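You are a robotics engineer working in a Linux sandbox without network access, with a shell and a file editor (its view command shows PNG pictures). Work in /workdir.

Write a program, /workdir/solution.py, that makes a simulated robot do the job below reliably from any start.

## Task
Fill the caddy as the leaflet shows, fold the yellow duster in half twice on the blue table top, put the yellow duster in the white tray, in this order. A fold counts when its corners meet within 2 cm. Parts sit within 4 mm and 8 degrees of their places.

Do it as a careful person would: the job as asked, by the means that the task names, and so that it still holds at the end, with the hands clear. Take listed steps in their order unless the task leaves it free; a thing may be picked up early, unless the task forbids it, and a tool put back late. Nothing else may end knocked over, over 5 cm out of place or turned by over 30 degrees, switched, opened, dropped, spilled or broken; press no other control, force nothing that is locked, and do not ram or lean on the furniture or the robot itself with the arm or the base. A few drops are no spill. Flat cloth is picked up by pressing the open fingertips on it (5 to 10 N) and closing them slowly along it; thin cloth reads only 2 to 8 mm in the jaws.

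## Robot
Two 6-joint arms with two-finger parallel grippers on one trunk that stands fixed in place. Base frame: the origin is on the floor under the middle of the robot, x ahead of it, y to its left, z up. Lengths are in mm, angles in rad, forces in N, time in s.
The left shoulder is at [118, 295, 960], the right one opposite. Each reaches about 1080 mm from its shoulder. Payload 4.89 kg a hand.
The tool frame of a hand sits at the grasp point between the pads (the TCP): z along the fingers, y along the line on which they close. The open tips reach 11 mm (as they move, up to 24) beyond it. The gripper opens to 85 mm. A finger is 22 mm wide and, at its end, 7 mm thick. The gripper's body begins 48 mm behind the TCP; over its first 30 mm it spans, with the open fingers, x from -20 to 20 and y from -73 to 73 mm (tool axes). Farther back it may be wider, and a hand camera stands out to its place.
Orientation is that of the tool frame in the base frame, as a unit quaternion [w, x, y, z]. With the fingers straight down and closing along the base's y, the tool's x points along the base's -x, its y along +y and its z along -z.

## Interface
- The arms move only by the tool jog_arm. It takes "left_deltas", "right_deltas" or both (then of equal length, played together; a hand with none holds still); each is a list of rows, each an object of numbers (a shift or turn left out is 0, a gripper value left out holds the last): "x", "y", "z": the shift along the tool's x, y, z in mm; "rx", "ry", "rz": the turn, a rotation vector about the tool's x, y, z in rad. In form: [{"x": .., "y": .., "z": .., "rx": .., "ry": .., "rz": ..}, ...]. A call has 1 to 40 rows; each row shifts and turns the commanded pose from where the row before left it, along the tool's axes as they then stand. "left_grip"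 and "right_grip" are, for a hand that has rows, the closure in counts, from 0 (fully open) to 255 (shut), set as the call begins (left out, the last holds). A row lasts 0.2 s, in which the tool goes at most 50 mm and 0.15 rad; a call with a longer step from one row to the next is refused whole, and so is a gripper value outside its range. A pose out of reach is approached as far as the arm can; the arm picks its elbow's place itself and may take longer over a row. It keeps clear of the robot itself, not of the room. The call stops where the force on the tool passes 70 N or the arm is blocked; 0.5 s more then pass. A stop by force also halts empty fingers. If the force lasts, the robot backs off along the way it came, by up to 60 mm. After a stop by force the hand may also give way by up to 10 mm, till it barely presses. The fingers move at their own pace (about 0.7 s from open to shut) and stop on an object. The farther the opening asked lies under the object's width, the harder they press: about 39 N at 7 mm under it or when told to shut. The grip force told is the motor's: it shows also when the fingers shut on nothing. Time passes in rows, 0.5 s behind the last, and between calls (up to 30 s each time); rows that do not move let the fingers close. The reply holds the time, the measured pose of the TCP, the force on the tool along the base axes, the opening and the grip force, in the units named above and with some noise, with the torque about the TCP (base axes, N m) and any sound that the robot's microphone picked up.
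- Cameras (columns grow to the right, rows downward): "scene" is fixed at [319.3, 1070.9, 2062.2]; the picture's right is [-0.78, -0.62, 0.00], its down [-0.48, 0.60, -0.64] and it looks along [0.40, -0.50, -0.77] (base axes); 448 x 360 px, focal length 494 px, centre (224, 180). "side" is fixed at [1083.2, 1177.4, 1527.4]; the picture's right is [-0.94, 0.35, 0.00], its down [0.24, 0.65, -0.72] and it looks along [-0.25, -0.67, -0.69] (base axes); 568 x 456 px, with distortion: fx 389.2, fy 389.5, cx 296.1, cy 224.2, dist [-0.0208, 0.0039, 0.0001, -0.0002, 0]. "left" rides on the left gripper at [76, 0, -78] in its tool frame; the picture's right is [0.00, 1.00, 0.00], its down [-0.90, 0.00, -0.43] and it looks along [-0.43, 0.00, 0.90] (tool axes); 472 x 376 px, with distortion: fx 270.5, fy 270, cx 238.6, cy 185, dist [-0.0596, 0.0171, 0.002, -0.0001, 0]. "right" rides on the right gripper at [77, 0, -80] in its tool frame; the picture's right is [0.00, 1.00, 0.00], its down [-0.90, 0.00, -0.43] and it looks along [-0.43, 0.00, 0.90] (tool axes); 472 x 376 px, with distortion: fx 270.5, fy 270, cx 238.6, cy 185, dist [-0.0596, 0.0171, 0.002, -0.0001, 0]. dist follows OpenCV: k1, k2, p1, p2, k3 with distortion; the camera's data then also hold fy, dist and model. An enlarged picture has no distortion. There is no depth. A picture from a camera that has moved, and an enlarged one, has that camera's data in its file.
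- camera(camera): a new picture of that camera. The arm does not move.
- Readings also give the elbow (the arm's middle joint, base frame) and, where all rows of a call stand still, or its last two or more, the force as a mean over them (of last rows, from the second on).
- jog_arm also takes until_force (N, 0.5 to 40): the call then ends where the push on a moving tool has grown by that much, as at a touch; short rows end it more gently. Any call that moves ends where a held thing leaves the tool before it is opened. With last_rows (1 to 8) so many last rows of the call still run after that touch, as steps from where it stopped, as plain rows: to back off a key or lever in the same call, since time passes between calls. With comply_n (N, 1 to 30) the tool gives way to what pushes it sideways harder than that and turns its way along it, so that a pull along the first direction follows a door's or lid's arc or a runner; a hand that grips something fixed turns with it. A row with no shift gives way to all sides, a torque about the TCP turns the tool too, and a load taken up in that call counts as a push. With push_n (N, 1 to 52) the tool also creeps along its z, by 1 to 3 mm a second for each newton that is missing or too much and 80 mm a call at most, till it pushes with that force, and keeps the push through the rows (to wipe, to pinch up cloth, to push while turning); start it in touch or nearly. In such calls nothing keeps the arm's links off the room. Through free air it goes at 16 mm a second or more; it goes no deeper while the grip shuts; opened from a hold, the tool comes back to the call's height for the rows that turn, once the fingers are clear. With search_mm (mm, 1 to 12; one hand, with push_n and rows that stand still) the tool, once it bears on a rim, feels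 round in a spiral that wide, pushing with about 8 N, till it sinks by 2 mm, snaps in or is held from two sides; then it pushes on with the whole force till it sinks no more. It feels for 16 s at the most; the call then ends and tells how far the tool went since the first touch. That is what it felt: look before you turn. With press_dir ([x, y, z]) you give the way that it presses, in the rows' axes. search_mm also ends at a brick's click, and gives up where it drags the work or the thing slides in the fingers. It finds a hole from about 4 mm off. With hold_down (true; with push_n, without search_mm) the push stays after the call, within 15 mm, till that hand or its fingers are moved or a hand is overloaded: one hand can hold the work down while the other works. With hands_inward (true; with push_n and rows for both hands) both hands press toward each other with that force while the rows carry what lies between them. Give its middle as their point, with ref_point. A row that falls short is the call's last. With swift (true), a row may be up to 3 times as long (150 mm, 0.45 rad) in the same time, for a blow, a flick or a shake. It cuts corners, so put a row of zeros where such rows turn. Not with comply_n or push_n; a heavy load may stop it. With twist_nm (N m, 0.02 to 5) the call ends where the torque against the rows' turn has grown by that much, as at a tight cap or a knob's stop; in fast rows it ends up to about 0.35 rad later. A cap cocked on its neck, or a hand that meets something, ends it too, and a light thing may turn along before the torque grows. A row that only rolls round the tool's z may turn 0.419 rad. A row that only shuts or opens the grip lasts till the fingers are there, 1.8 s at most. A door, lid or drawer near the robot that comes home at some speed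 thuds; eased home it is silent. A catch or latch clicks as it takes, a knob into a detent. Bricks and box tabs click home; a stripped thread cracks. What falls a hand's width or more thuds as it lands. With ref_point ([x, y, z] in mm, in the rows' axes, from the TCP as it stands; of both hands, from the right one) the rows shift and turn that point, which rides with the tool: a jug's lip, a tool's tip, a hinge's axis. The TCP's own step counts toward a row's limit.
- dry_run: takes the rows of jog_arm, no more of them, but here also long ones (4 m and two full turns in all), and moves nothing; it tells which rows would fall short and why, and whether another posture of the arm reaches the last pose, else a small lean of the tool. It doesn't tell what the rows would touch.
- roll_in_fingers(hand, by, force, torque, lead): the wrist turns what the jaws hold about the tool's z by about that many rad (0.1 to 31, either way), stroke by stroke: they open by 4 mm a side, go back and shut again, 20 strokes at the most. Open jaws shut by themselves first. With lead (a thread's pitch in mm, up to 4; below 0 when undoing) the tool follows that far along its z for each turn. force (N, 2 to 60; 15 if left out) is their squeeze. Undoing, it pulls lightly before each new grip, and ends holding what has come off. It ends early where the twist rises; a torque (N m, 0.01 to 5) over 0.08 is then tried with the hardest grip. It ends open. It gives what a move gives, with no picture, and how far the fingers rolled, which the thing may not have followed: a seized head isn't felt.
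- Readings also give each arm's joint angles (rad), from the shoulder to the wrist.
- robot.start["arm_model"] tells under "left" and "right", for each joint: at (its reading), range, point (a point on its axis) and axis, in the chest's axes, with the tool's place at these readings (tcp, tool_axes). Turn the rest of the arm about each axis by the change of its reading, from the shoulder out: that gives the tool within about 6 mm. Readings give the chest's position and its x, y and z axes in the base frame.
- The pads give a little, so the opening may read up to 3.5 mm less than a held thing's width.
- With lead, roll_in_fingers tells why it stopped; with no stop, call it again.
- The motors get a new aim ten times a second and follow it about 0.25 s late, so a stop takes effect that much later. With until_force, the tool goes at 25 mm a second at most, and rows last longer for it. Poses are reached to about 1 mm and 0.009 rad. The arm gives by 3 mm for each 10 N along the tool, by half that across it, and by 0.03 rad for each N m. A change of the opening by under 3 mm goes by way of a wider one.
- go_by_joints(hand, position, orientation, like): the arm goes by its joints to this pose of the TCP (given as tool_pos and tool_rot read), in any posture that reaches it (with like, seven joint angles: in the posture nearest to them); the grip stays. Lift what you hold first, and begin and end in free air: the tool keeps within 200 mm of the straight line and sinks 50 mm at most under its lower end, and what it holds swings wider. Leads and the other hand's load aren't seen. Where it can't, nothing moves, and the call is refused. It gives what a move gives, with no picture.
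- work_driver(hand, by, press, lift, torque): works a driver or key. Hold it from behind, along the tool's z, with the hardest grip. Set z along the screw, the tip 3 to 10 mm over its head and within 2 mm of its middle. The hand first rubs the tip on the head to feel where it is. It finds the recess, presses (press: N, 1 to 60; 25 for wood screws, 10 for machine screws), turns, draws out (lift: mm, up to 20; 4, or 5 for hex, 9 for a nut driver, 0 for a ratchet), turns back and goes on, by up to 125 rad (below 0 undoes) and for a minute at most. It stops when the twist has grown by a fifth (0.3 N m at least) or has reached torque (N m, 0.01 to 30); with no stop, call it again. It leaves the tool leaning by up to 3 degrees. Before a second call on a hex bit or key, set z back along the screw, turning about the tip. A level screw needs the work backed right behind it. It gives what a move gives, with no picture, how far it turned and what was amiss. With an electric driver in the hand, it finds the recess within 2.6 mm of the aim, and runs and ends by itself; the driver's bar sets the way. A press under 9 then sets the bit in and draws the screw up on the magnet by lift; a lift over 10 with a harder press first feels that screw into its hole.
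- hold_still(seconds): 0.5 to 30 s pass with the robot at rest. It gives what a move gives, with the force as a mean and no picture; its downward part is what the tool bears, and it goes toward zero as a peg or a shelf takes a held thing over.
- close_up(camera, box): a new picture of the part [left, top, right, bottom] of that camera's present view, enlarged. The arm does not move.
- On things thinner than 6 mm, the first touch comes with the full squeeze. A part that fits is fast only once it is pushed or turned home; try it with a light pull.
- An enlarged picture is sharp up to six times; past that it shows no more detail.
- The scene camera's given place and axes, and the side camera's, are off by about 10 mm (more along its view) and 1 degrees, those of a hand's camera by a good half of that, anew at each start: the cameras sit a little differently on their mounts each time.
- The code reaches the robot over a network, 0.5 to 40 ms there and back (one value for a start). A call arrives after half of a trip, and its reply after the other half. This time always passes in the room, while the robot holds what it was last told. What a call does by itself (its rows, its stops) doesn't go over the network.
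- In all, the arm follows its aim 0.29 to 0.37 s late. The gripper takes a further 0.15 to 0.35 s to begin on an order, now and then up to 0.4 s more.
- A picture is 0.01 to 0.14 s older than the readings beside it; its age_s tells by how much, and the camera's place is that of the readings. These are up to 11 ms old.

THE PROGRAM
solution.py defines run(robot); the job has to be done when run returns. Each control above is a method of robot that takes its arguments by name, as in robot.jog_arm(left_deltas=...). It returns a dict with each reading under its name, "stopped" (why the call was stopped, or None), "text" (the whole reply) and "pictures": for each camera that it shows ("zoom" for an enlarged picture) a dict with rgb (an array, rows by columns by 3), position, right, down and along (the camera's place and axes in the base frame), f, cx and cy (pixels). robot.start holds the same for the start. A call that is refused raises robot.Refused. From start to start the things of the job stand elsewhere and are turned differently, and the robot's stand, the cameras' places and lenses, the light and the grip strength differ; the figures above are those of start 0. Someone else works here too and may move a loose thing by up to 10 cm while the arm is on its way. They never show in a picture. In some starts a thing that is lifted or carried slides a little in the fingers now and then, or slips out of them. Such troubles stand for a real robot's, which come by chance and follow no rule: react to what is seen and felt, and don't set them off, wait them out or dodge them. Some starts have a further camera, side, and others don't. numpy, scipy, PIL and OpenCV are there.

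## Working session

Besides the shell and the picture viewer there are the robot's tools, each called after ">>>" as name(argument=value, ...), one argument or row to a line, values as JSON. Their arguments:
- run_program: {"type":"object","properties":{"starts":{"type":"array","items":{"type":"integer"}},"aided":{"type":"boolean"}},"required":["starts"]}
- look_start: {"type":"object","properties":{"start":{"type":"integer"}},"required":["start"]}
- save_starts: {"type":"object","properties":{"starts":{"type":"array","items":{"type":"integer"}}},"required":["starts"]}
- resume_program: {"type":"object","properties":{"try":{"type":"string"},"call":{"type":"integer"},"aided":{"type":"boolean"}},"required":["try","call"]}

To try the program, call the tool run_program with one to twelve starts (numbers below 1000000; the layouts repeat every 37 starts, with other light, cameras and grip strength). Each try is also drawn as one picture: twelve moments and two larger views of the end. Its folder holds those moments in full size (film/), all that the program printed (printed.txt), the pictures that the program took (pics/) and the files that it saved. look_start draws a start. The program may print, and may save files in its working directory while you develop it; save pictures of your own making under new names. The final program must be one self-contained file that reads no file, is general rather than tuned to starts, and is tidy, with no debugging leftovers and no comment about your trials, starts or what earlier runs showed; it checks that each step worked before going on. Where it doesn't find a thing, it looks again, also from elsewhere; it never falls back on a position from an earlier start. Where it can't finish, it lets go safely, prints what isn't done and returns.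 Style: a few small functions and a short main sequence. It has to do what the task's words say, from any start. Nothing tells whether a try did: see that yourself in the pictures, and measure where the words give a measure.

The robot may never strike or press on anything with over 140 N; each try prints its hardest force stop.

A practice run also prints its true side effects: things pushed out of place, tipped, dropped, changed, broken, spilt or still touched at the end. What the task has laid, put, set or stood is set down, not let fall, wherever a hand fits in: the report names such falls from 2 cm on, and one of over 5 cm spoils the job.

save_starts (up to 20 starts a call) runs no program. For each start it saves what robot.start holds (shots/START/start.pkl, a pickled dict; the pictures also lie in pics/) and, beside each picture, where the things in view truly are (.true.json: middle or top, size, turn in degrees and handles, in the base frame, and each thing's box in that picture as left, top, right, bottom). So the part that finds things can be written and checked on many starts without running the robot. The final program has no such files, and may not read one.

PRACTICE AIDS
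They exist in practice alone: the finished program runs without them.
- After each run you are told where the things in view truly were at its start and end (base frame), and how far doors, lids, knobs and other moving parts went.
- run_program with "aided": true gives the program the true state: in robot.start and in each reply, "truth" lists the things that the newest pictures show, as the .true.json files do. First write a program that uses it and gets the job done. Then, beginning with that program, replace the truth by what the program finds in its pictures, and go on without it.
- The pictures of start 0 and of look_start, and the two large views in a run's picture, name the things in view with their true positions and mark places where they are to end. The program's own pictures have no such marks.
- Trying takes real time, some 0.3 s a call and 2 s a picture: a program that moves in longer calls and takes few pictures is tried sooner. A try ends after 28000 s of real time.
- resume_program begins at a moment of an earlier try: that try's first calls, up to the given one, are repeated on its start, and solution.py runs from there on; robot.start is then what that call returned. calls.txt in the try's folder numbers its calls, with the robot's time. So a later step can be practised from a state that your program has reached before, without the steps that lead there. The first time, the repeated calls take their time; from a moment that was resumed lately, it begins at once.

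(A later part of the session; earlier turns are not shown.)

```bash
cd /workdir && cat src/88_outline.py src/90_duster.py exp.py
```

```text
# ---------------------------------------------------------------- seeing the duster

class Duster:
    """What the duster's outline tells: its sharp tips, the four-cornered shape nearest to it, and how it is folded."""

    def __init__(self, outline):
        self.outline, self.middle = outline, outline.mean(axis=0)
        self.share = cv2.contourArea(np.float32(outline[:, :2])) / DUSTER ** 2
        back, ahead = (np.array([unit(np.roll(outline, way * k, axis=0) - outline) for k in (6, 18)]) for way in (1, -1))
        angles = np.arctan2(np.cross(ahead, back)[..., 2], dot(ahead, back)) % (2 * np.pi)
        blunt = (0.7, 0.3) @ angles
        tips = (blunt == ndimage.minimum_filter1d(blunt, 31, mode="wrap")) & (blunt < 2.6)
        self.tips, self.bluntness = outline[tips], np.maximum(blunt[tips] - 1.8, 0)
        self.outward = -unit(back[1] + ahead[1])[tips]
        self.corners = self.four_corners()
        self.sides = norm(np.roll(self.corners, -1, axis=0) - self.corners)
        rim = np.concatenate([spaced(a, b, 1.5) for a, b in zip(self.corners, np.roll(self.corners, -1, axis=0))])
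        self.cuts = cKDTree(outline).query(self.corners)[0]
        self.ragged = max(cKDTree(rim).query(outline)[0].max(), self.cuts.max())

    def four_corners(self):
        """Where the lines meet that fit the middles of the outline's four sides."""
        middle, size, angle = cv2.minAreaRect(np.float32(self.outline[:, :2]))
        self.size = np.sort(size)
        T = pose(np.r_[middle, self.middle[2]], np.radians(angle) * Z)
        own, lines = local(T, self.outline) / np.r_[size, 2] * 2, []
        for normal in (-Y, X, Y, -X):
            side = self.outline[own @ normal > 1.3 * np.abs(own @ np.cross(Z, normal)), :2]
            dx, dy, x, y = cv2.fitLine(np.float32(side), cv2.DIST_L1, 0, 0.01, 0.01).ravel() if len(side) > 1 else np.zeros(4)
            lines.append(np.cross((x, y, 1), (x + dx, y + dy, 1.0)))
        crossings = np.cross(np.roll(lines, 1, axis=0), lines)
        if np.abs(crossings[:, 2]).min() < 0.7:
            return box(T, np.divide(size, 2), 0)[[0, 4, 6, 2]]
        return crossings / crossings[:, 2:] * (1, 1, self.middle[2])

    def legs(self):
        """If the duster lies folded on its diagonal: each end of that fold, with the corner to which its outer edge runs."""
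        hull = self.outline[cv2.convexHull(np.float32(self.outline[:, :2]), returnPoints=False)[:, 0]]
        ends = max(permutations(hull, 2), key=lambda ends: norm(ends[0] - ends[1]))
        legs = []
        for end, other in permutations(ends) if norm(ends[0] - ends[1]) > 390 and 0.42 < self.share < 0.62 else ():
            rays = self.outline - end
            edge = unit(min(rays[np.abs(norm(rays) - DUSTER) < 40], key=lambda ray: unit(ray) @ (other - end)))
            length = (rays @ edge)[norm(np.cross(rays, edge)) < 5].max()
            if edge @ unit(other - end) < 0.87:
                legs.append((end, end + length * edge))
        return legs

    def lies_folded(self, times):
        """Whether the outline is that of the duster folded in half so many times, with its corners together."""
        wanted = DUSTER / np.array(((1, 1), (2, 1), (2, 2))[times])
        return self.ragged < 14 and np.all(self.size < wanted * 1.04 + 5) and np.all(np.sort(self.sides)[::2] > wanted - 12)


def see_duster(arms, room, sky, near, height=2):
    """The duster as it shows from right above. Where it is not near the spot, the table is searched."""
    park(arms[1])
    chart = Chart(shifted(room.table, height * Z), TABLE_HALF + 10, 1)
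    for spot in (near, *carry(room.table, grid([-100], [-350, 0, 350], [0]))):
        yellow, width = np.zeros(chart.shape), None
        for _ in range(2):
            view = look(arms[0], room.table, spot, (-20, 0, 420), width=width, sky=sky)
            share, seen = chart.share([view], duster_pixels)
            yellow = np.where(seen > 0.9, share, yellow)
            patch = next(blobs(yellow > 0.5), None)
            if patch is None:
                break
            spot = chart.points[patch].mean(axis=0)
            width = 2 * norm(chart.points[patch] - spot).max() + 40
        else:
            cells = max(cv2.findContours(np.uint8(patch), cv2.RETR_EXTERNAL, cv2.CHAIN_APPROX_NONE)[0], key=len)[:, 0]
            return Duster(ndimage.gaussian_filter1d(chart.points[cells[:, 1], cells[:, 0]], 1, axis=0, mode="wrap"))
    raise Trouble("the duster was not found")


# ---------------------------------------------------------------- spreading, folding and putting away the duster

INSET, CORNER_OPENING = 23, 42
ANY_LAYERS, SEVERAL_LAYERS = (0.9, 15), (3, 15)
SHEET_ENDS = (325, 245, 230, 215, 200, 185, 170, 155, 140)


def corner_grips(room, duster, tips):
    """Steps that pinch a ridge across each of these tips."""
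    return grips(room, duster.tips[tips] - 12 * duster.outward[tips], duster.outward[tips])


def put_down(arms, room, sky):
    """After a mishap, lay what is still held on the table, with one hand."""
    holding = [arm for arm in arms if 0.8 < arm.opening < 15][:1]
    for arm in arms:
        if arm not in holding:
            let_loose([arm], 40)
            park(arm)
    for arm in holding:
        start = steps_at(carry(arm.pose, [finger_tip(0) * Z]) + 30 * Z, bearing(axis(arm.pose, 1)))
        paths, _ = easiest(sky, [(0, [arm], way) for way in trailing(start, diagonal(room, arms[0].side))])
        follow(paths, 1, speed=150)
        let_loose([arm], 40)


def fetch(arm, room, sky, duster):
    """Take the duster by its crispest tip, and lay it out along the bay's diagonal."""
    choices = [(5 * bluntness + cost, [arm], way) for k, bluntness in enumerate(duster.bluntness)
               for cost, way in enumerate(trailing(corner_grips(room, duster, [k]), diagonal(room, arm.side)))]
    paths, _ = easiest(sky, choices)
    pinch(paths, sky, CORNER_OPENING, ANY_LAYERS)
    follow(paths, 1, 3, speed=170)
    follow(paths, 3, speed=130)
    let_loose([arm], CORNER_OPENING)


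def lay_as_triangle(arms, room, sky, duster):
    """Lift the duster by two crisp tips far apart, draw it out between them, and lay it down folded on that line."""
    side, choices = arms[0].side, []
    for ends in map(list, permutations(range(len(duster.tips)), 2)):
        apart = norm(np.subtract(*duster.tips[ends]))
        if apart > 150:
            way = laying(corner_grips(room, duster, ends), 405, diagonal(room, -side), side, FROM_THE_DIAGONAL)
            choices.append((20 * duster.bluntness[ends].sum() - apart / 8, arms, way))
    paths, _ = easiest(sky, choices)
    pinch(paths, sky, CORNER_OPENING, ANY_LAYERS)
    follow(paths, 1, 3, speed=170)
    draw_out(paths, 3)
    follow(paths, 4, speed=130)
    let_loose(arms, CORNER_OPENING)


def leg_holds(room, duster):
    """Holds on a triangle: one hand pleats the very edge of the layer that stands out, the other takes the fold's end."""
    for end, apex in duster.legs():
        along = unit(end - apex)
        inward = unit(np.cross(along, np.cross(duster.middle - end, along)))
        start = grips(room, np.array([apex + 29 * along, end + 16 * unit(duster.middle - end)]), np.array([along, end - duster.middle]))
        yield 0, start, np.outer((21, 0), along), DUSTER - 68


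def edge_holds(room, duster):
    """Holds on an open duster: each hand takes up one of its edges near a corner."""
    for k in range(4):
        ends, along = duster.corners[[k - 1, k]], unit(duster.corners[k] - duster.corners[k - 1])
        inward = unit(np.cross(along, np.cross(duster.middle - ends[0], along)))
        start = grips(room, ends + np.outer((INSET, -INSET), along) + 13 * inward, inward)
        yield abs(duster.sides[k - 1] - DUSTER) / 2 + duster.cuts[[k - 1, k]].sum() / 4, start, np.zeros((2, 3)), DUSTER - 2 * INSET


def slide(arm, room, sky, first, last):
    """Press on the duster in the bay, and slide it in from one x to another."""
    way = [grips(room, carry(room.bay, [(x, 0, 0)]), axis(room.bay, 1)) for x in (first, last)]
    paths, _ = easiest(sky, [(0, [arm], way)])
    touch_down(paths, sky, FULLY_OPEN)
    arm.go(shifted(paths[arm][1], at(arm.pose) - at(paths[arm][0])), speed=60, push_n=5)
    let_loose([arm], FULLY_OPEN)


def lay_as_sheet(arms, room, sky, holds):
    """Lift the duster by two neighbouring corners, and draw it over the table's edge into the bay."""
    choices = []
    for cost, start, slack, span in holds:
        for order, end in product(([0, 1], [1, 0]), SHEET_ENDS):
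            way = laying(start[order], span, room.bay, arms[0].side, as_a_sheet(end))
            way[1:3, :, :3] += slack[order]
            choices.append((cost + 5 * abs(way[-1, 0, 3] - way[0, 0, 3]) - min(end, 260) / 10, arms, trick(way, arms[0].side) if slack.any() else way))
    paths, way = easiest(sky, choices)
    pinch(paths, sky, CORNER_OPENING, ANY_LAYERS)
    follow(paths, 1, 3, speed=170)
    draw_out(paths, 3)
    follow(paths, 4, -2, speed=130)
    jog({arm: [np.zeros(6)] for arm in arms}, opening=18)
    follow(paths, -2, speed=70)
    move({arm: [shifted(arm.pose, 60 * Z + 30 * level(arm.shoulder - at(arm.pose)))] for arm in arms}, speed=150)
    end = local(room.bay, way[-3, 0, :3])[0]
    if end < SHEET_ENDS[0] - 1:
        park(arms[1])
        slide(arms[0], room, sky, end - BEHIND, SHEET_ENDS[0] - BEHIND)


def spread_out(arms, room, sky, duster):
    """Get the duster one step nearer to lying flat."""
    if duster.legs():
        lay_as_sheet(arms, room, sky, leg_holds(room, duster))
    elif duster.share > 0.55:
        lay_as_sheet(arms, room, sky, edge_holds(room, duster))
    else:
        lay_as_triangle(arms, room, sky, duster)


def fold(arms, room, sky, duster):
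    """Lift the duster by the line on which it is to be folded, and draw it, hanging in half, onto the table."""
    choices = []
    for corners, cuts in ((np.roll(duster.corners, k, axis=0), np.roll(duster.cuts, k)) for k in range(4)):
        a, b = corners[:2].mean(axis=0), corners[2:].mean(axis=0)
        across = (norm(corners[0] - corners[1]) + norm(corners[2] - corners[3])) / 2
        on_top = arms[0].side * np.cross(a - b, corners - b)[:, 2] > 0
        start = grips(room, np.array([a, b]) + np.outer((INSET, -INSET), unit(b - a)), np.cross(Z, b - a))
        for end in (180, 160, 150, 142) if across > 0.8 * DUSTER else ():
            way = laying(start, norm(b - a) - 2 * INSET - 3, room.bay, arms[0].side, over_the_edge(DUSTER / 2 - 15, end))
            choices.append((abs(across - DUSTER) / 5 + cuts[on_top].max() / 5 - end / 40, arms, way))
    paths, _ = easiest(sky, choices)
    pinch(paths, sky, 70, ANY_LAYERS if duster.share > 0.7 else SEVERAL_LAYERS)
    follow(paths, 1, 7, speed=130)
    follow(paths, 7, speed=100)
    let_loose(arms, 22, backward=True)


def find_tray(arm, room, sky):
    view = look(arm, room.table, at(room.tray), (-60, 0, 450), sky=sky)
    room.tray = locate([view], "white", TRAY_HALF, Chart(room.tray, (260, 260), 4))


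def put_in_tray(arms, room, duster, closed_side):
    """Take the folded duster by the middle of its closed side and draw it over the tray's rim; returns that side's way."""
    sky = Skyline(room, PARTS)
    middles = (duster.corners + np.roll(duster.corners, 1, axis=0)) / 2
    k = np.argmax(middles @ closed_side)
    out = level(middles[k] - middles[k - 2])
    start, choices = grips(room, middles[k:k + 1] - 19 * out, out) + (0, 0, 0, 0, 0.14), []
    for lane in room.tray @ pose((4 - TRAY_HEIGHT) * Z, np.outer(np.arange(4) * np.pi / 2, Z)):
        turn = wrapped(bearing(axis(lane, 0)) - bearing(out))
        down = [steps_at(carry(lane, [(x, 0, z)]), bearing(out) + turn, tilt)
                for x, z, tilt in ((-180, 187, 0), (-175, 140, 0), (-95, 107, 0.07), (-16, 68, 0.14), (52, 12, 0.2))]
        way = [start, start + (0, 0, 60, 0, 0), start + (0, 0, 170, 0, 0), *down]
        choices += [(0.3 * abs(turn) + cost, [arm], way) for cost, arm in enumerate(arms)]
    paths, way = easiest(sky, choices)
    if arms[0] not in paths:
        park(arms[0])
    pinch(paths, sky, 48, SEVERAL_LAYERS)
    follow(paths, 1, 4, speed=130)
    follow(paths, 4, speed=100)
    let_loose(paths, 22, backward=True)
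    return heading(way[-1, 0, 3])


def in_the_tray(room, duster):
    return outside(local(room.tray, duster.outline), TRAY_HALF).max() < -3


def fold_and_put_away(arms, room):
    """Look at the duster, take the step that its shape calls for, and so on till it lies folded in the tray."""
    room.duster[:], room.bay = False, find_bay(room)
    near, made, closed_side = carry(room.bay, [DUSTER / 2 * X])[0], 0, None
    for _ in range(18):
        sky = Skyline(room, PARTS)
        try:
            duster = see_duster(arms, room, sky, near, 2 + 3 * made)
            folds = max((times for times in range(made + 1) if duster.lies_folded(times)), default=None)
            near, made = carry(room.bay, [DUSTER / 2 * X])[0], folds or 0
            if folds is None:
                spread_out(arms, room, sky, duster)
            elif folds < 2:
                fold(arms, room, sky, duster)
                made, closed_side = folds + 1, axis(room.bay, 0)
            else:
                find_tray(arms[0], room, sky)
                if in_the_tray(room, duster):
                    return
                closed_side, near = put_in_tray(arms, room, duster, closed_side), at(room.tray)
        except Trouble as trouble:
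            print(trouble)
            put_down(arms, room, sky)
    print("the duster does not lie folded twice in the tray")

_MOST = 4
TRICK, BEHIND = ['none'], 25
def trick(way, side):
    kind = TRICK[0]; way = way.copy()
    if 'roll' in kind:
        way[5:, 1, 3] -= side * float(kind[-3:]); way[4, 1, 3] -= side * float(kind[-3:]) / 2
        way[4:, 1, :3] += 10 * unit(way[4:, 0, :3] - way[4:, 1, :3])
    if 'tilt' in kind:
        s = way[5].copy(); m = s[:, :3].mean(axis=0); half = norm(s[0, :3] - m)
        def tilted(a): return np.c_[m + (s[:, :3] - m) * np.cos(a) + np.outer((1, -1), Z) * half * np.sin(a), s[:, 3:]]
        way = np.r_[way[:6], [tilted(0.4), tilted(0.8), tilted(0.4), tilted(0)], way[6:]]
    return way
def _run(robot):
    global BEHIND
    k = ticket(); G.most = 6; TRICK[0] = ('roll1.6', 'tilt', 'roll2.4', 'tilt roll1.6')[k % 4]; BEHIND = (25, 90)[k // 4 % 2]; log('variant', k, TRICK, BEHIND)
    arms, room = cloth_room(robot)
    fold_and_put_away(arms, room)
```

```bash
cd /workdir && cat src/10_geom.py src/20_arm.py src/30_view.py
```

```text
"""Fill the track care caddy, fold the yellow duster twice and lay it in the white tray.

Lengths are in mm. A pose is a 4 x 4 matrix; most helpers also take stacks of poses.
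"""
import copy
from itertools import permutations, product
from types import SimpleNamespace

import cv2
import numpy as np
from scipy import linalg, ndimage
from scipy.spatial import cKDTree
from scipy.spatial.transform import Rotation

X, Y, Z = np.eye(3)


class Trouble(Exception):
    """A step did not work out."""


# ---------------------------------------------------------------- geometry

def norm(v):
    return np.linalg.norm(v, axis=-1)


def unit(v):
    return np.asarray(v, float) / np.maximum(norm(v), 1e-9)[..., None]


def dot(a, b):
    return np.sum(a * b, axis=-1)


def pose(shift=(0, 0, 0), turn=(0, 0, 0)):
    """The pose with this position and this rotation vector."""
    shift, turn = np.broadcast_arrays(np.asarray(shift, float), np.asarray(turn, float))
    T = np.zeros(shift.shape[:-1] + (4, 4))
    T[..., :3, :3] = Rotation.from_rotvec(turn.reshape(-1, 3).copy()).as_matrix().reshape(shift.shape + (3,))
    T[..., :3, 3], T[..., 3, 3] = shift, 1
    return T


def frame(origin, x, z):
    """The pose at origin with this z axis, and its x axis as near to x as can be."""
    origin, x, z = np.broadcast_arrays(origin, x, unit(z))
    y = unit(np.cross(z, x))
    T = pose(origin)
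    T[..., :3, :3] = np.stack([np.cross(y, z), y, z], axis=-1)
    return T


def at(T):
    return T[..., :3, 3]


def axis(T, k):
    return T[..., :3, k]


def carry(T, points):
    """Points (n x 3) given in T, expressed in T's parent frame."""
    return np.asarray(points, float) @ np.swapaxes(T[..., :3, :3], -1, -2) + at(T)[..., None, :]


def local(T, points):
    """Points given in T's parent frame, expressed in T."""
    return (points - at(T)) @ T[:3, :3]


def shifted(T, by):
    return pose(by) @ T


def step_between(A, B):
    """Shift and rotation vector that take pose A to pose B, in A's axes."""
    D = np.linalg.inv(A) @ B
    return np.r_[at(D), Rotation.from_matrix(D[:3, :3]).as_rotvec()]


def heading(angle):
    return np.stack([np.cos(angle), np.sin(angle), 0 * angle], axis=-1)


def bearing(v):
    return np.arctan2(v[..., 1], v[..., 0])


def level(v):
    return unit(v * [1, 1, 0])


def grid(*ranges):
    """All combinations of the ranges' values, one per row."""
    return np.stack(np.meshgrid(*ranges, indexing="ij"), axis=-1).reshape(-1, len(ranges)).astype(float)


# ---------------------------------------------------------------- arms

UPPER_ARM, FOREARM, WRIST_OFFSET, WRIST_LINK, TOOL_LENGTH = 425, 392, 134, 100, 242
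REACH = 803
MOST_ROLL = 2.95
FULLY_OPEN = 85


def finger_tip(opening):
    """How far the fingers reach beyond the TCP."""
    return 24 - 13 * (opening / FULLY_OPEN) ** 2.7


def finger_points(opening):
    """Points on the skin of the two fingers and their links (2 x n x 3), in the tool frame."""
    tip, pad = finger_tip(opening), opening / 2
    cuts = np.array([(tip, pad, pad + 7, 11), (tip - 7, pad, pad + 13, 11), (tip - 37, pad, pad + 17, 11),
                     (tip - 47, 0.8 * pad + 2, pad + 31, 19), (-48, 0, 52 + 0.5 * pad, 20), (-90, 0, 63 + 0.2 * pad, 20)])
    cuts = np.concatenate([np.linspace(a, b, n) for a, b, n in zip(cuts, cuts[1:], (2, 5, 3, 4, 4))])
    across, along = np.array([(a, b) for a, b in grid([-1, -0.5, 0, 0.5, 1], [0, 0.33, 0.67, 1]) if abs(a) == 1 or b % 1 == 0]).T
    z, inner, outer, half = cuts.T[..., None]
    finger = np.stack(np.broadcast_arrays(half * across, inner + along * (outer - inner), z), axis=-1).reshape(-1, 3)
    return np.array([finger, finger * [1, -1, 1]])


HAND_BODY = np.concatenate([
    grid(np.linspace(66, 98, 3), [-14, 0, 14], [-118, -100, -80]),
    grid([-54, -36, 40], [-17, 0, 17], [-124, -103, -82]),
    [np.r_[40 * heading(a)[:2], z] for a, z in grid(np.arange(12) * np.pi / 6, np.arange(-230, -90, 19))]])


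class Arm:
    """One arm: its latest readings, its kinematics and its hand camera."""

    def __init__(self, robot, name, readings):
        self.robot, self.name, self.readings = robot, name, readings
        self.side = 1 if name == "left" else -1
        self.shoulder = np.array(robot.start["arm_model"][name]["point"][0]) + robot.start["chest position"]
        self.lens = lens = robot.start["pictures"][name]
        self.camera_in_tool = np.linalg.inv(self.pose) @ frame(lens["position"], lens["right"], lens["along"])
        self.mount_error, self.balance = np.eye(4), None

    @property
    def pose(self):
        return pose(self.readings[self.name + "_tool_pos"],
                    Rotation.from_quat(np.roll(self.readings[self.name + "_tool_rot"], -1)).as_rotvec())

    @property
    def opening(self):
        return self.readings[self.name + "_grip_width"]

    @property
    def holds(self):
        return self.readings[self.name + "_gripper_force"] > 10 and self.opening > 0.3

    @property
    def force(self):
        return np.array(self.readings[self.name + "_ft_force"])

    def wrist(self, tcp, z):
        """Normal of the arm's plane, direction of the last wrist link, and that link's inner end."""
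        centre = tcp - TOOL_LENGTH * z - self.shoulder
        swing = bearing(centre) + self.side * np.arcsin(np.minimum(1, WRIST_OFFSET / norm(centre[..., :2])))
        normal = heading(swing + np.pi / 2)
        link = unit(np.cross(z, normal))
        return normal, link, centre - WRIST_LINK * link + self.side * WRIST_OFFSET * normal

    def roll(self, T):
        _, link, _ = self.wrist(at(T), axis(T, 2))
        return np.arctan2(dot(axis(T, 2), np.cross(link, axis(T, 0))), -dot(link, axis(T, 0)))

    def rolled(self, tcp, z, roll):
        """The tool pose with this position, finger direction and angle of the last joint."""
        _, link, _ = self.wrist(tcp, z)
        return frame(tcp, np.sin(roll)[..., None] * np.cross(z, link) - np.cos(roll)[..., None] * link, z)

    def reaches(self, T):
        normal, _, inner = self.wrist(at(T), axis(T, 2))
        outward = dot(inner, np.cross(normal, Z))
        return (norm(inner) < REACH) & (outward > 120) & (np.abs(self.roll(T)) < MOST_ROLL)

    def links(self, T):
        """Centres of balls of about 50 mm radius that fill the wrist and the forearm."""
        normal, link, inner = self.wrist(at(T), axis(T, 2))
        span = np.minimum(norm(inner), UPPER_ARM + FOREARM - 1)[..., None]
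        ahead = (UPPER_ARM ** 2 - FOREARM ** 2 + span ** 2) / (2 * span)
        elbow = ahead * unit(inner) + np.sqrt(UPPER_ARM ** 2 - ahead ** 2) * np.cross(unit(inner), normal)
        joint = inner - self.side * WRIST_OFFSET * normal
        balls = [joint + s * link for s in (0, 50, 100)] + [inner + self.side * s * normal for s in (-80, -35, 15)]
        balls += [inner + t * (elbow - inner) for t in np.linspace(0.12, 1, 8)]
        return np.stack(balls, axis=-2) + self.shoulder

    def between(self, A, B, count):
        """Poses from A to B on a straight line, with the last joint turning evenly within its range."""
        t = np.arange(1, count + 1) / count
        blend = lambda a, b: a + np.multiply.outer(t, b - a)
        return self.rolled(blend(at(A), at(B)), unit(blend(axis(A, 2), axis(B, 2))), blend(self.roll(A), self.roll(B)))

    def rows_needed(self, A, B, speed):
        turns = Rotation.from_matrix(np.r_[[A], self.between(A, B, 20)][:, :3, :3])
        fastest = 20 * (turns[:-1].inv() * turns[1:]).magnitude().max()
        return int(max(norm(at(B) - at(A)) / (0.2 * speed), fastest / 0.135)) + 1

    def within_reach(self, T):
        """The pose, drawn toward the shoulder as far as it takes to reach it."""
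        poses = shifted(T, np.outer(np.arange(0, 200, 5), level(self.shoulder - at(T))))
        return poses[np.argmax(self.reaches(poses))]

    def go(self, *path, **options):
        return move({self: path}, **options)

    def settle_at(self, T, **options):
        """Go to T and trim away what is left of the error."""
        for _ in range(3):
            self.go(T, **options)
            error = step_between(self.pose, T)
            if norm(error[:3]) < 0.6 and norm(error[3:]) < 0.007:
                break

    def grip(self, opening, **options):
        jog({self: [np.zeros(6)] * options.pop("rows", 1)}, opening=opening, **options)


def as_deltas(rows, first=0):
    """Up to 40 rows of each arm, in the form that the robot takes."""
    return {arm.name + "_deltas": [dict(zip(("x", "y", "z", "rx", "ry", "rz"), map(float, step)))
                                   for step in steps[first:first + 40]] for arm, steps in rows.items()}


def jog(rows, opening=None, **options):
    """Play rows of steps on one or both arms. True if the call ended at a touch that was asked for."""
    first = next(iter(rows))
    for start in range(0, len(rows[first]), 40):
        grips = {arm.name + "_grip": int(np.clip(255 - 3 * opening, 0, 255)) for arm in rows} if opening is not None else {}
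        try:
            first.readings.update(first.robot.jog_arm(**as_deltas(rows, start), **(grips if start == 0 else {}), **options))
        except first.robot.Refused as refusal:
            raise Trouble(f"a move was refused: {refusal}")
        stop = first.readings["stopped"]
        if stop and "as much as was asked" not in stop and ("search_mm" not in options or "left the tool" in stop):
            raise Trouble(f"a move {stop}")
        if stop:
            return True
    return False


def rows_along(paths, speed=None):
    """Rows that take one or both arms through equally many poses in step: at this speed, or else three to a pose."""
    trail = {arm: [arm.pose] for arm in paths}
    for goals in zip(*paths.values()):
        count = max(arm.rows_needed(trail[arm][-1], goal, speed) for arm, goal in zip(paths, goals)) if speed else 3
        for arm, goal in zip(paths, goals):
            trail[arm] += list(arm.between(trail[arm][-1], goal, count))
    return {arm: [step_between(A, B) for A, B in zip(poses, poses[1:])] for arm, poses in trail.items()}


def move(paths, speed=200, **options):
    rows = rows_along(paths, speed)
    if "until_force" not in options:
        rows = {arm: r + [np.zeros(6)] for arm, r in rows.items()}
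    touched = jog(rows, **options)
    if not touched and any(norm(at(arm.pose) - at(path[-1])) > 20 for arm, path in paths.items()):
        raise Trouble("a move fell short")
    return touched


def can_move(paths):
    """Whether the robot's own dry run finds the paths free."""
    robot = next(iter(paths)).robot
    try:
        return "fall short" not in robot.dry_run(**as_deltas(rows_along(paths)))["text"]
    except robot.Refused:
        return False
# ---------------------------------------------------------------- pictures

CAMERA_AT = np.array([76.5, 0, -79])
CLEAR_SIGHT = unit([-0.23, 0, 1])


TABLE_TINT = np.array([0.81, 1, 1.21])

# Ranges of hue in degrees, of saturation and of brightness
COLOURS = {
    "table": (195, 228, 0.17, 0.5, 35, 999), "wood": (27, 52, 0.25, 0.7, 70, 999), "yellow": (33, 64, 0.66, 1, 45, 999),
    "blue": (208, 245, 0.5, 1, 25, 999), "red": (-12, 12, 0.55, 1, 45, 999), "black": (-60, 300, 0, 1, 0, 52),
    "white": (-60, 300, 0, 0.2, 85, 999), "pink": (-55, -4, 0.28, 1, 40, 999), "orange": (6, 27, 0.5, 1, 40, 999),
    "brass": (26, 110, 0.12, 1, 15, 999), "bristle": (8, 65, 0.45, 1, 15, 999), "brown": (0, 34, 0.2, 1, 0, 999),
}


class View:
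    """A picture without distortion, with the pose of its camera."""

    def __init__(self, picture, arm=None, in_the_way=()):
        rgb, self.f, self.centre = picture["rgb"], picture["f"], np.array([picture["cx"], picture["cy"]])
        if "dist" in picture:
            lens = lambda fy: np.array([[self.f, 0, self.centre[0]], [0, fy, self.centre[1]], [0, 0, 1]])
            rgb = cv2.undistort(rgb, lens(picture["fy"]), np.array(picture["dist"], float), None, lens(self.f))
        self.rgb, self.size, self.arm = rgb.astype(np.float32), np.array(rgb.shape[1::-1]), arm
        self.told = frame(np.array(picture["position"]), np.array(picture["right"]), np.array(picture["along"]))
        self.clear, self.balance = np.ones(rgb.shape[:2], np.float32), None
        for ball in in_the_way:
            if local(self.camera, ball)[2] > 0:
                self.clear[self.outline(ball[None], 100 / self.pixel_size(ball))] = 0
        if arm:
            for finger in finger_points(arm.opening):
                for piece in (finger[:, 2] > -28, (finger[:, 2] < -20) & (finger[:, 2] > -45)):
                    self.clear[self.outline(carry(arm.pose, finger[piece]), self.f / 40)] = 0
        self.sort_colours()

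    def sort_colours(self):
        """Take out the colour cast, as the blue table shows it, and mark the pixels of each colour."""
        rgb = cv2.GaussianBlur(self.rgb, (0, 0), 0.7)
        owner = self.arm or self
        if owner.balance is None:
            tints = rgb[(rgb[..., 1] > 60) & (self.clear > 0)]
            tints = tints[np.argsort(tints[:, 2] / (tints[:, 0] + 1))][int(0.92 * len(tints)):]
            owner.balance = TABLE_TINT / np.median(tints / tints[:, 1:2], axis=0)
        hsv = cv2.cvtColor(rgb * owner.balance.astype(np.float32), cv2.COLOR_RGB2HSV)
        hsv[..., 0] = (hsv[..., 0] + 60) % 360 - 60
        self.shows = {name: cv2.inRange(hsv, np.float32(r[::2]), np.float32(r[1::2])) > 0 for name, r in COLOURS.items()}

    @property
    def camera(self):
        return self.told @ self.arm.mount_error if self.arm else self.told

    def project(self, points):
        lens = np.array([[self.f, 0, self.centre[0], 0], [0, self.f, self.centre[1], 0], [0, 0, 1, 0]])
        matrix = np.float32(lens @ np.linalg.inv(self.camera))
        p = matrix[:, :3] @ np.float32(points).reshape(-1, 3).T + matrix[:, 3:]
        return (p[:2] / np.maximum(p[2], 1e-3)).T.reshape(np.shape(points)[:-1] + (2,))

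    def on_plane(self, pixels, height):
        """Where the pixels' rays meet the level plane at this height."""
        rays = np.insert((pixels - self.centre) / self.f, 2, 1, axis=-1) @ self.camera[:3, :3].T
        return at(self.camera) + rays * (height - at(self.camera)[2]) / rays[..., 2:]

    def pixel_size(self, point):
        return norm(point - at(self.camera)) / self.f

    def outline(self, points, margin=0):
        """The pixels within the points' convex outline, grown by a margin in pixels."""
        mask = np.zeros(self.rgb.shape[:2], np.uint8)
        hull = cv2.convexHull(np.clip(self.project(points), -9999, 9999).round().astype(np.int32))
        cv2.fillConvexPoly(mask, hull, 1)
        return cv2.distanceTransform(1 - mask, cv2.DIST_L2, 3) <= margin

    def without(self, solids):
        """The same picture, with the outlines of these solids left out."""
        view = copy.copy(self)
        for corners in solids:
            view.clear = view.clear * ~self.outline(corners, 1)
        return view


def sample(image, pixels):
    """The image's values at fractional pixels; zero outside of it."""
    flat = np.clip(pixels, -9, 9999).reshape(-1, 2).astype(np.float32)
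    padded = np.resize(flat, (len(flat) // 1024 + 1, 1024, 2))
    values = cv2.remap(np.asarray(image, np.float32), padded, None, cv2.INTER_LINEAR)
    return values.reshape((-1,) + image.shape[2:])[:len(flat)].reshape(pixels.shape[:-1] + image.shape[2:])


def snap(arm, target=None, width=None):
    """A picture from the hand camera; with a target, enlarged to about this width round it."""
    arm.readings.update(arm.robot.hold_still(seconds=0.5))
    if target is None:
        return View(arm.robot.camera(camera=arm.name)["pictures"][arm.name], arm)
    lens = arm.lens
    camera = arm.pose @ arm.camera_in_tool @ arm.mount_error
    p, size = local(camera, target), np.array(lens["rgb"].shape[1::-1])
    middle = np.array([lens["cx"], lens["cy"]]) + lens["f"] * p[:2] / p[2]
    half = size * np.clip(lens["f"] * width / p[2] / size[1], 1 / 6, 1) / 2
    middle = np.clip(middle, half, size - half)
    box = np.clip(np.r_[middle - half, middle + half], 0, np.r_[size, size])
    return View(arm.robot.close_up(camera=arm.name, box=box.tolist())["pictures"]["zoom"], arm)


def sight_pose(eye, target, yaw):
    """The tool pose that has the camera at eye and the target clear of the fingers in its picture."""
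    upright = frame(np.zeros(3), -heading(np.float64(yaw)), -Z)
    now, wanted = upright[:3, :3] @ CLEAR_SIGHT, unit(target - eye)
    swing = unit(np.cross(now, wanted)) * np.arccos(np.clip(now @ wanted, -1, 1))
    return pose(eye, swing) @ upright @ pose(-CAMERA_AT)
```

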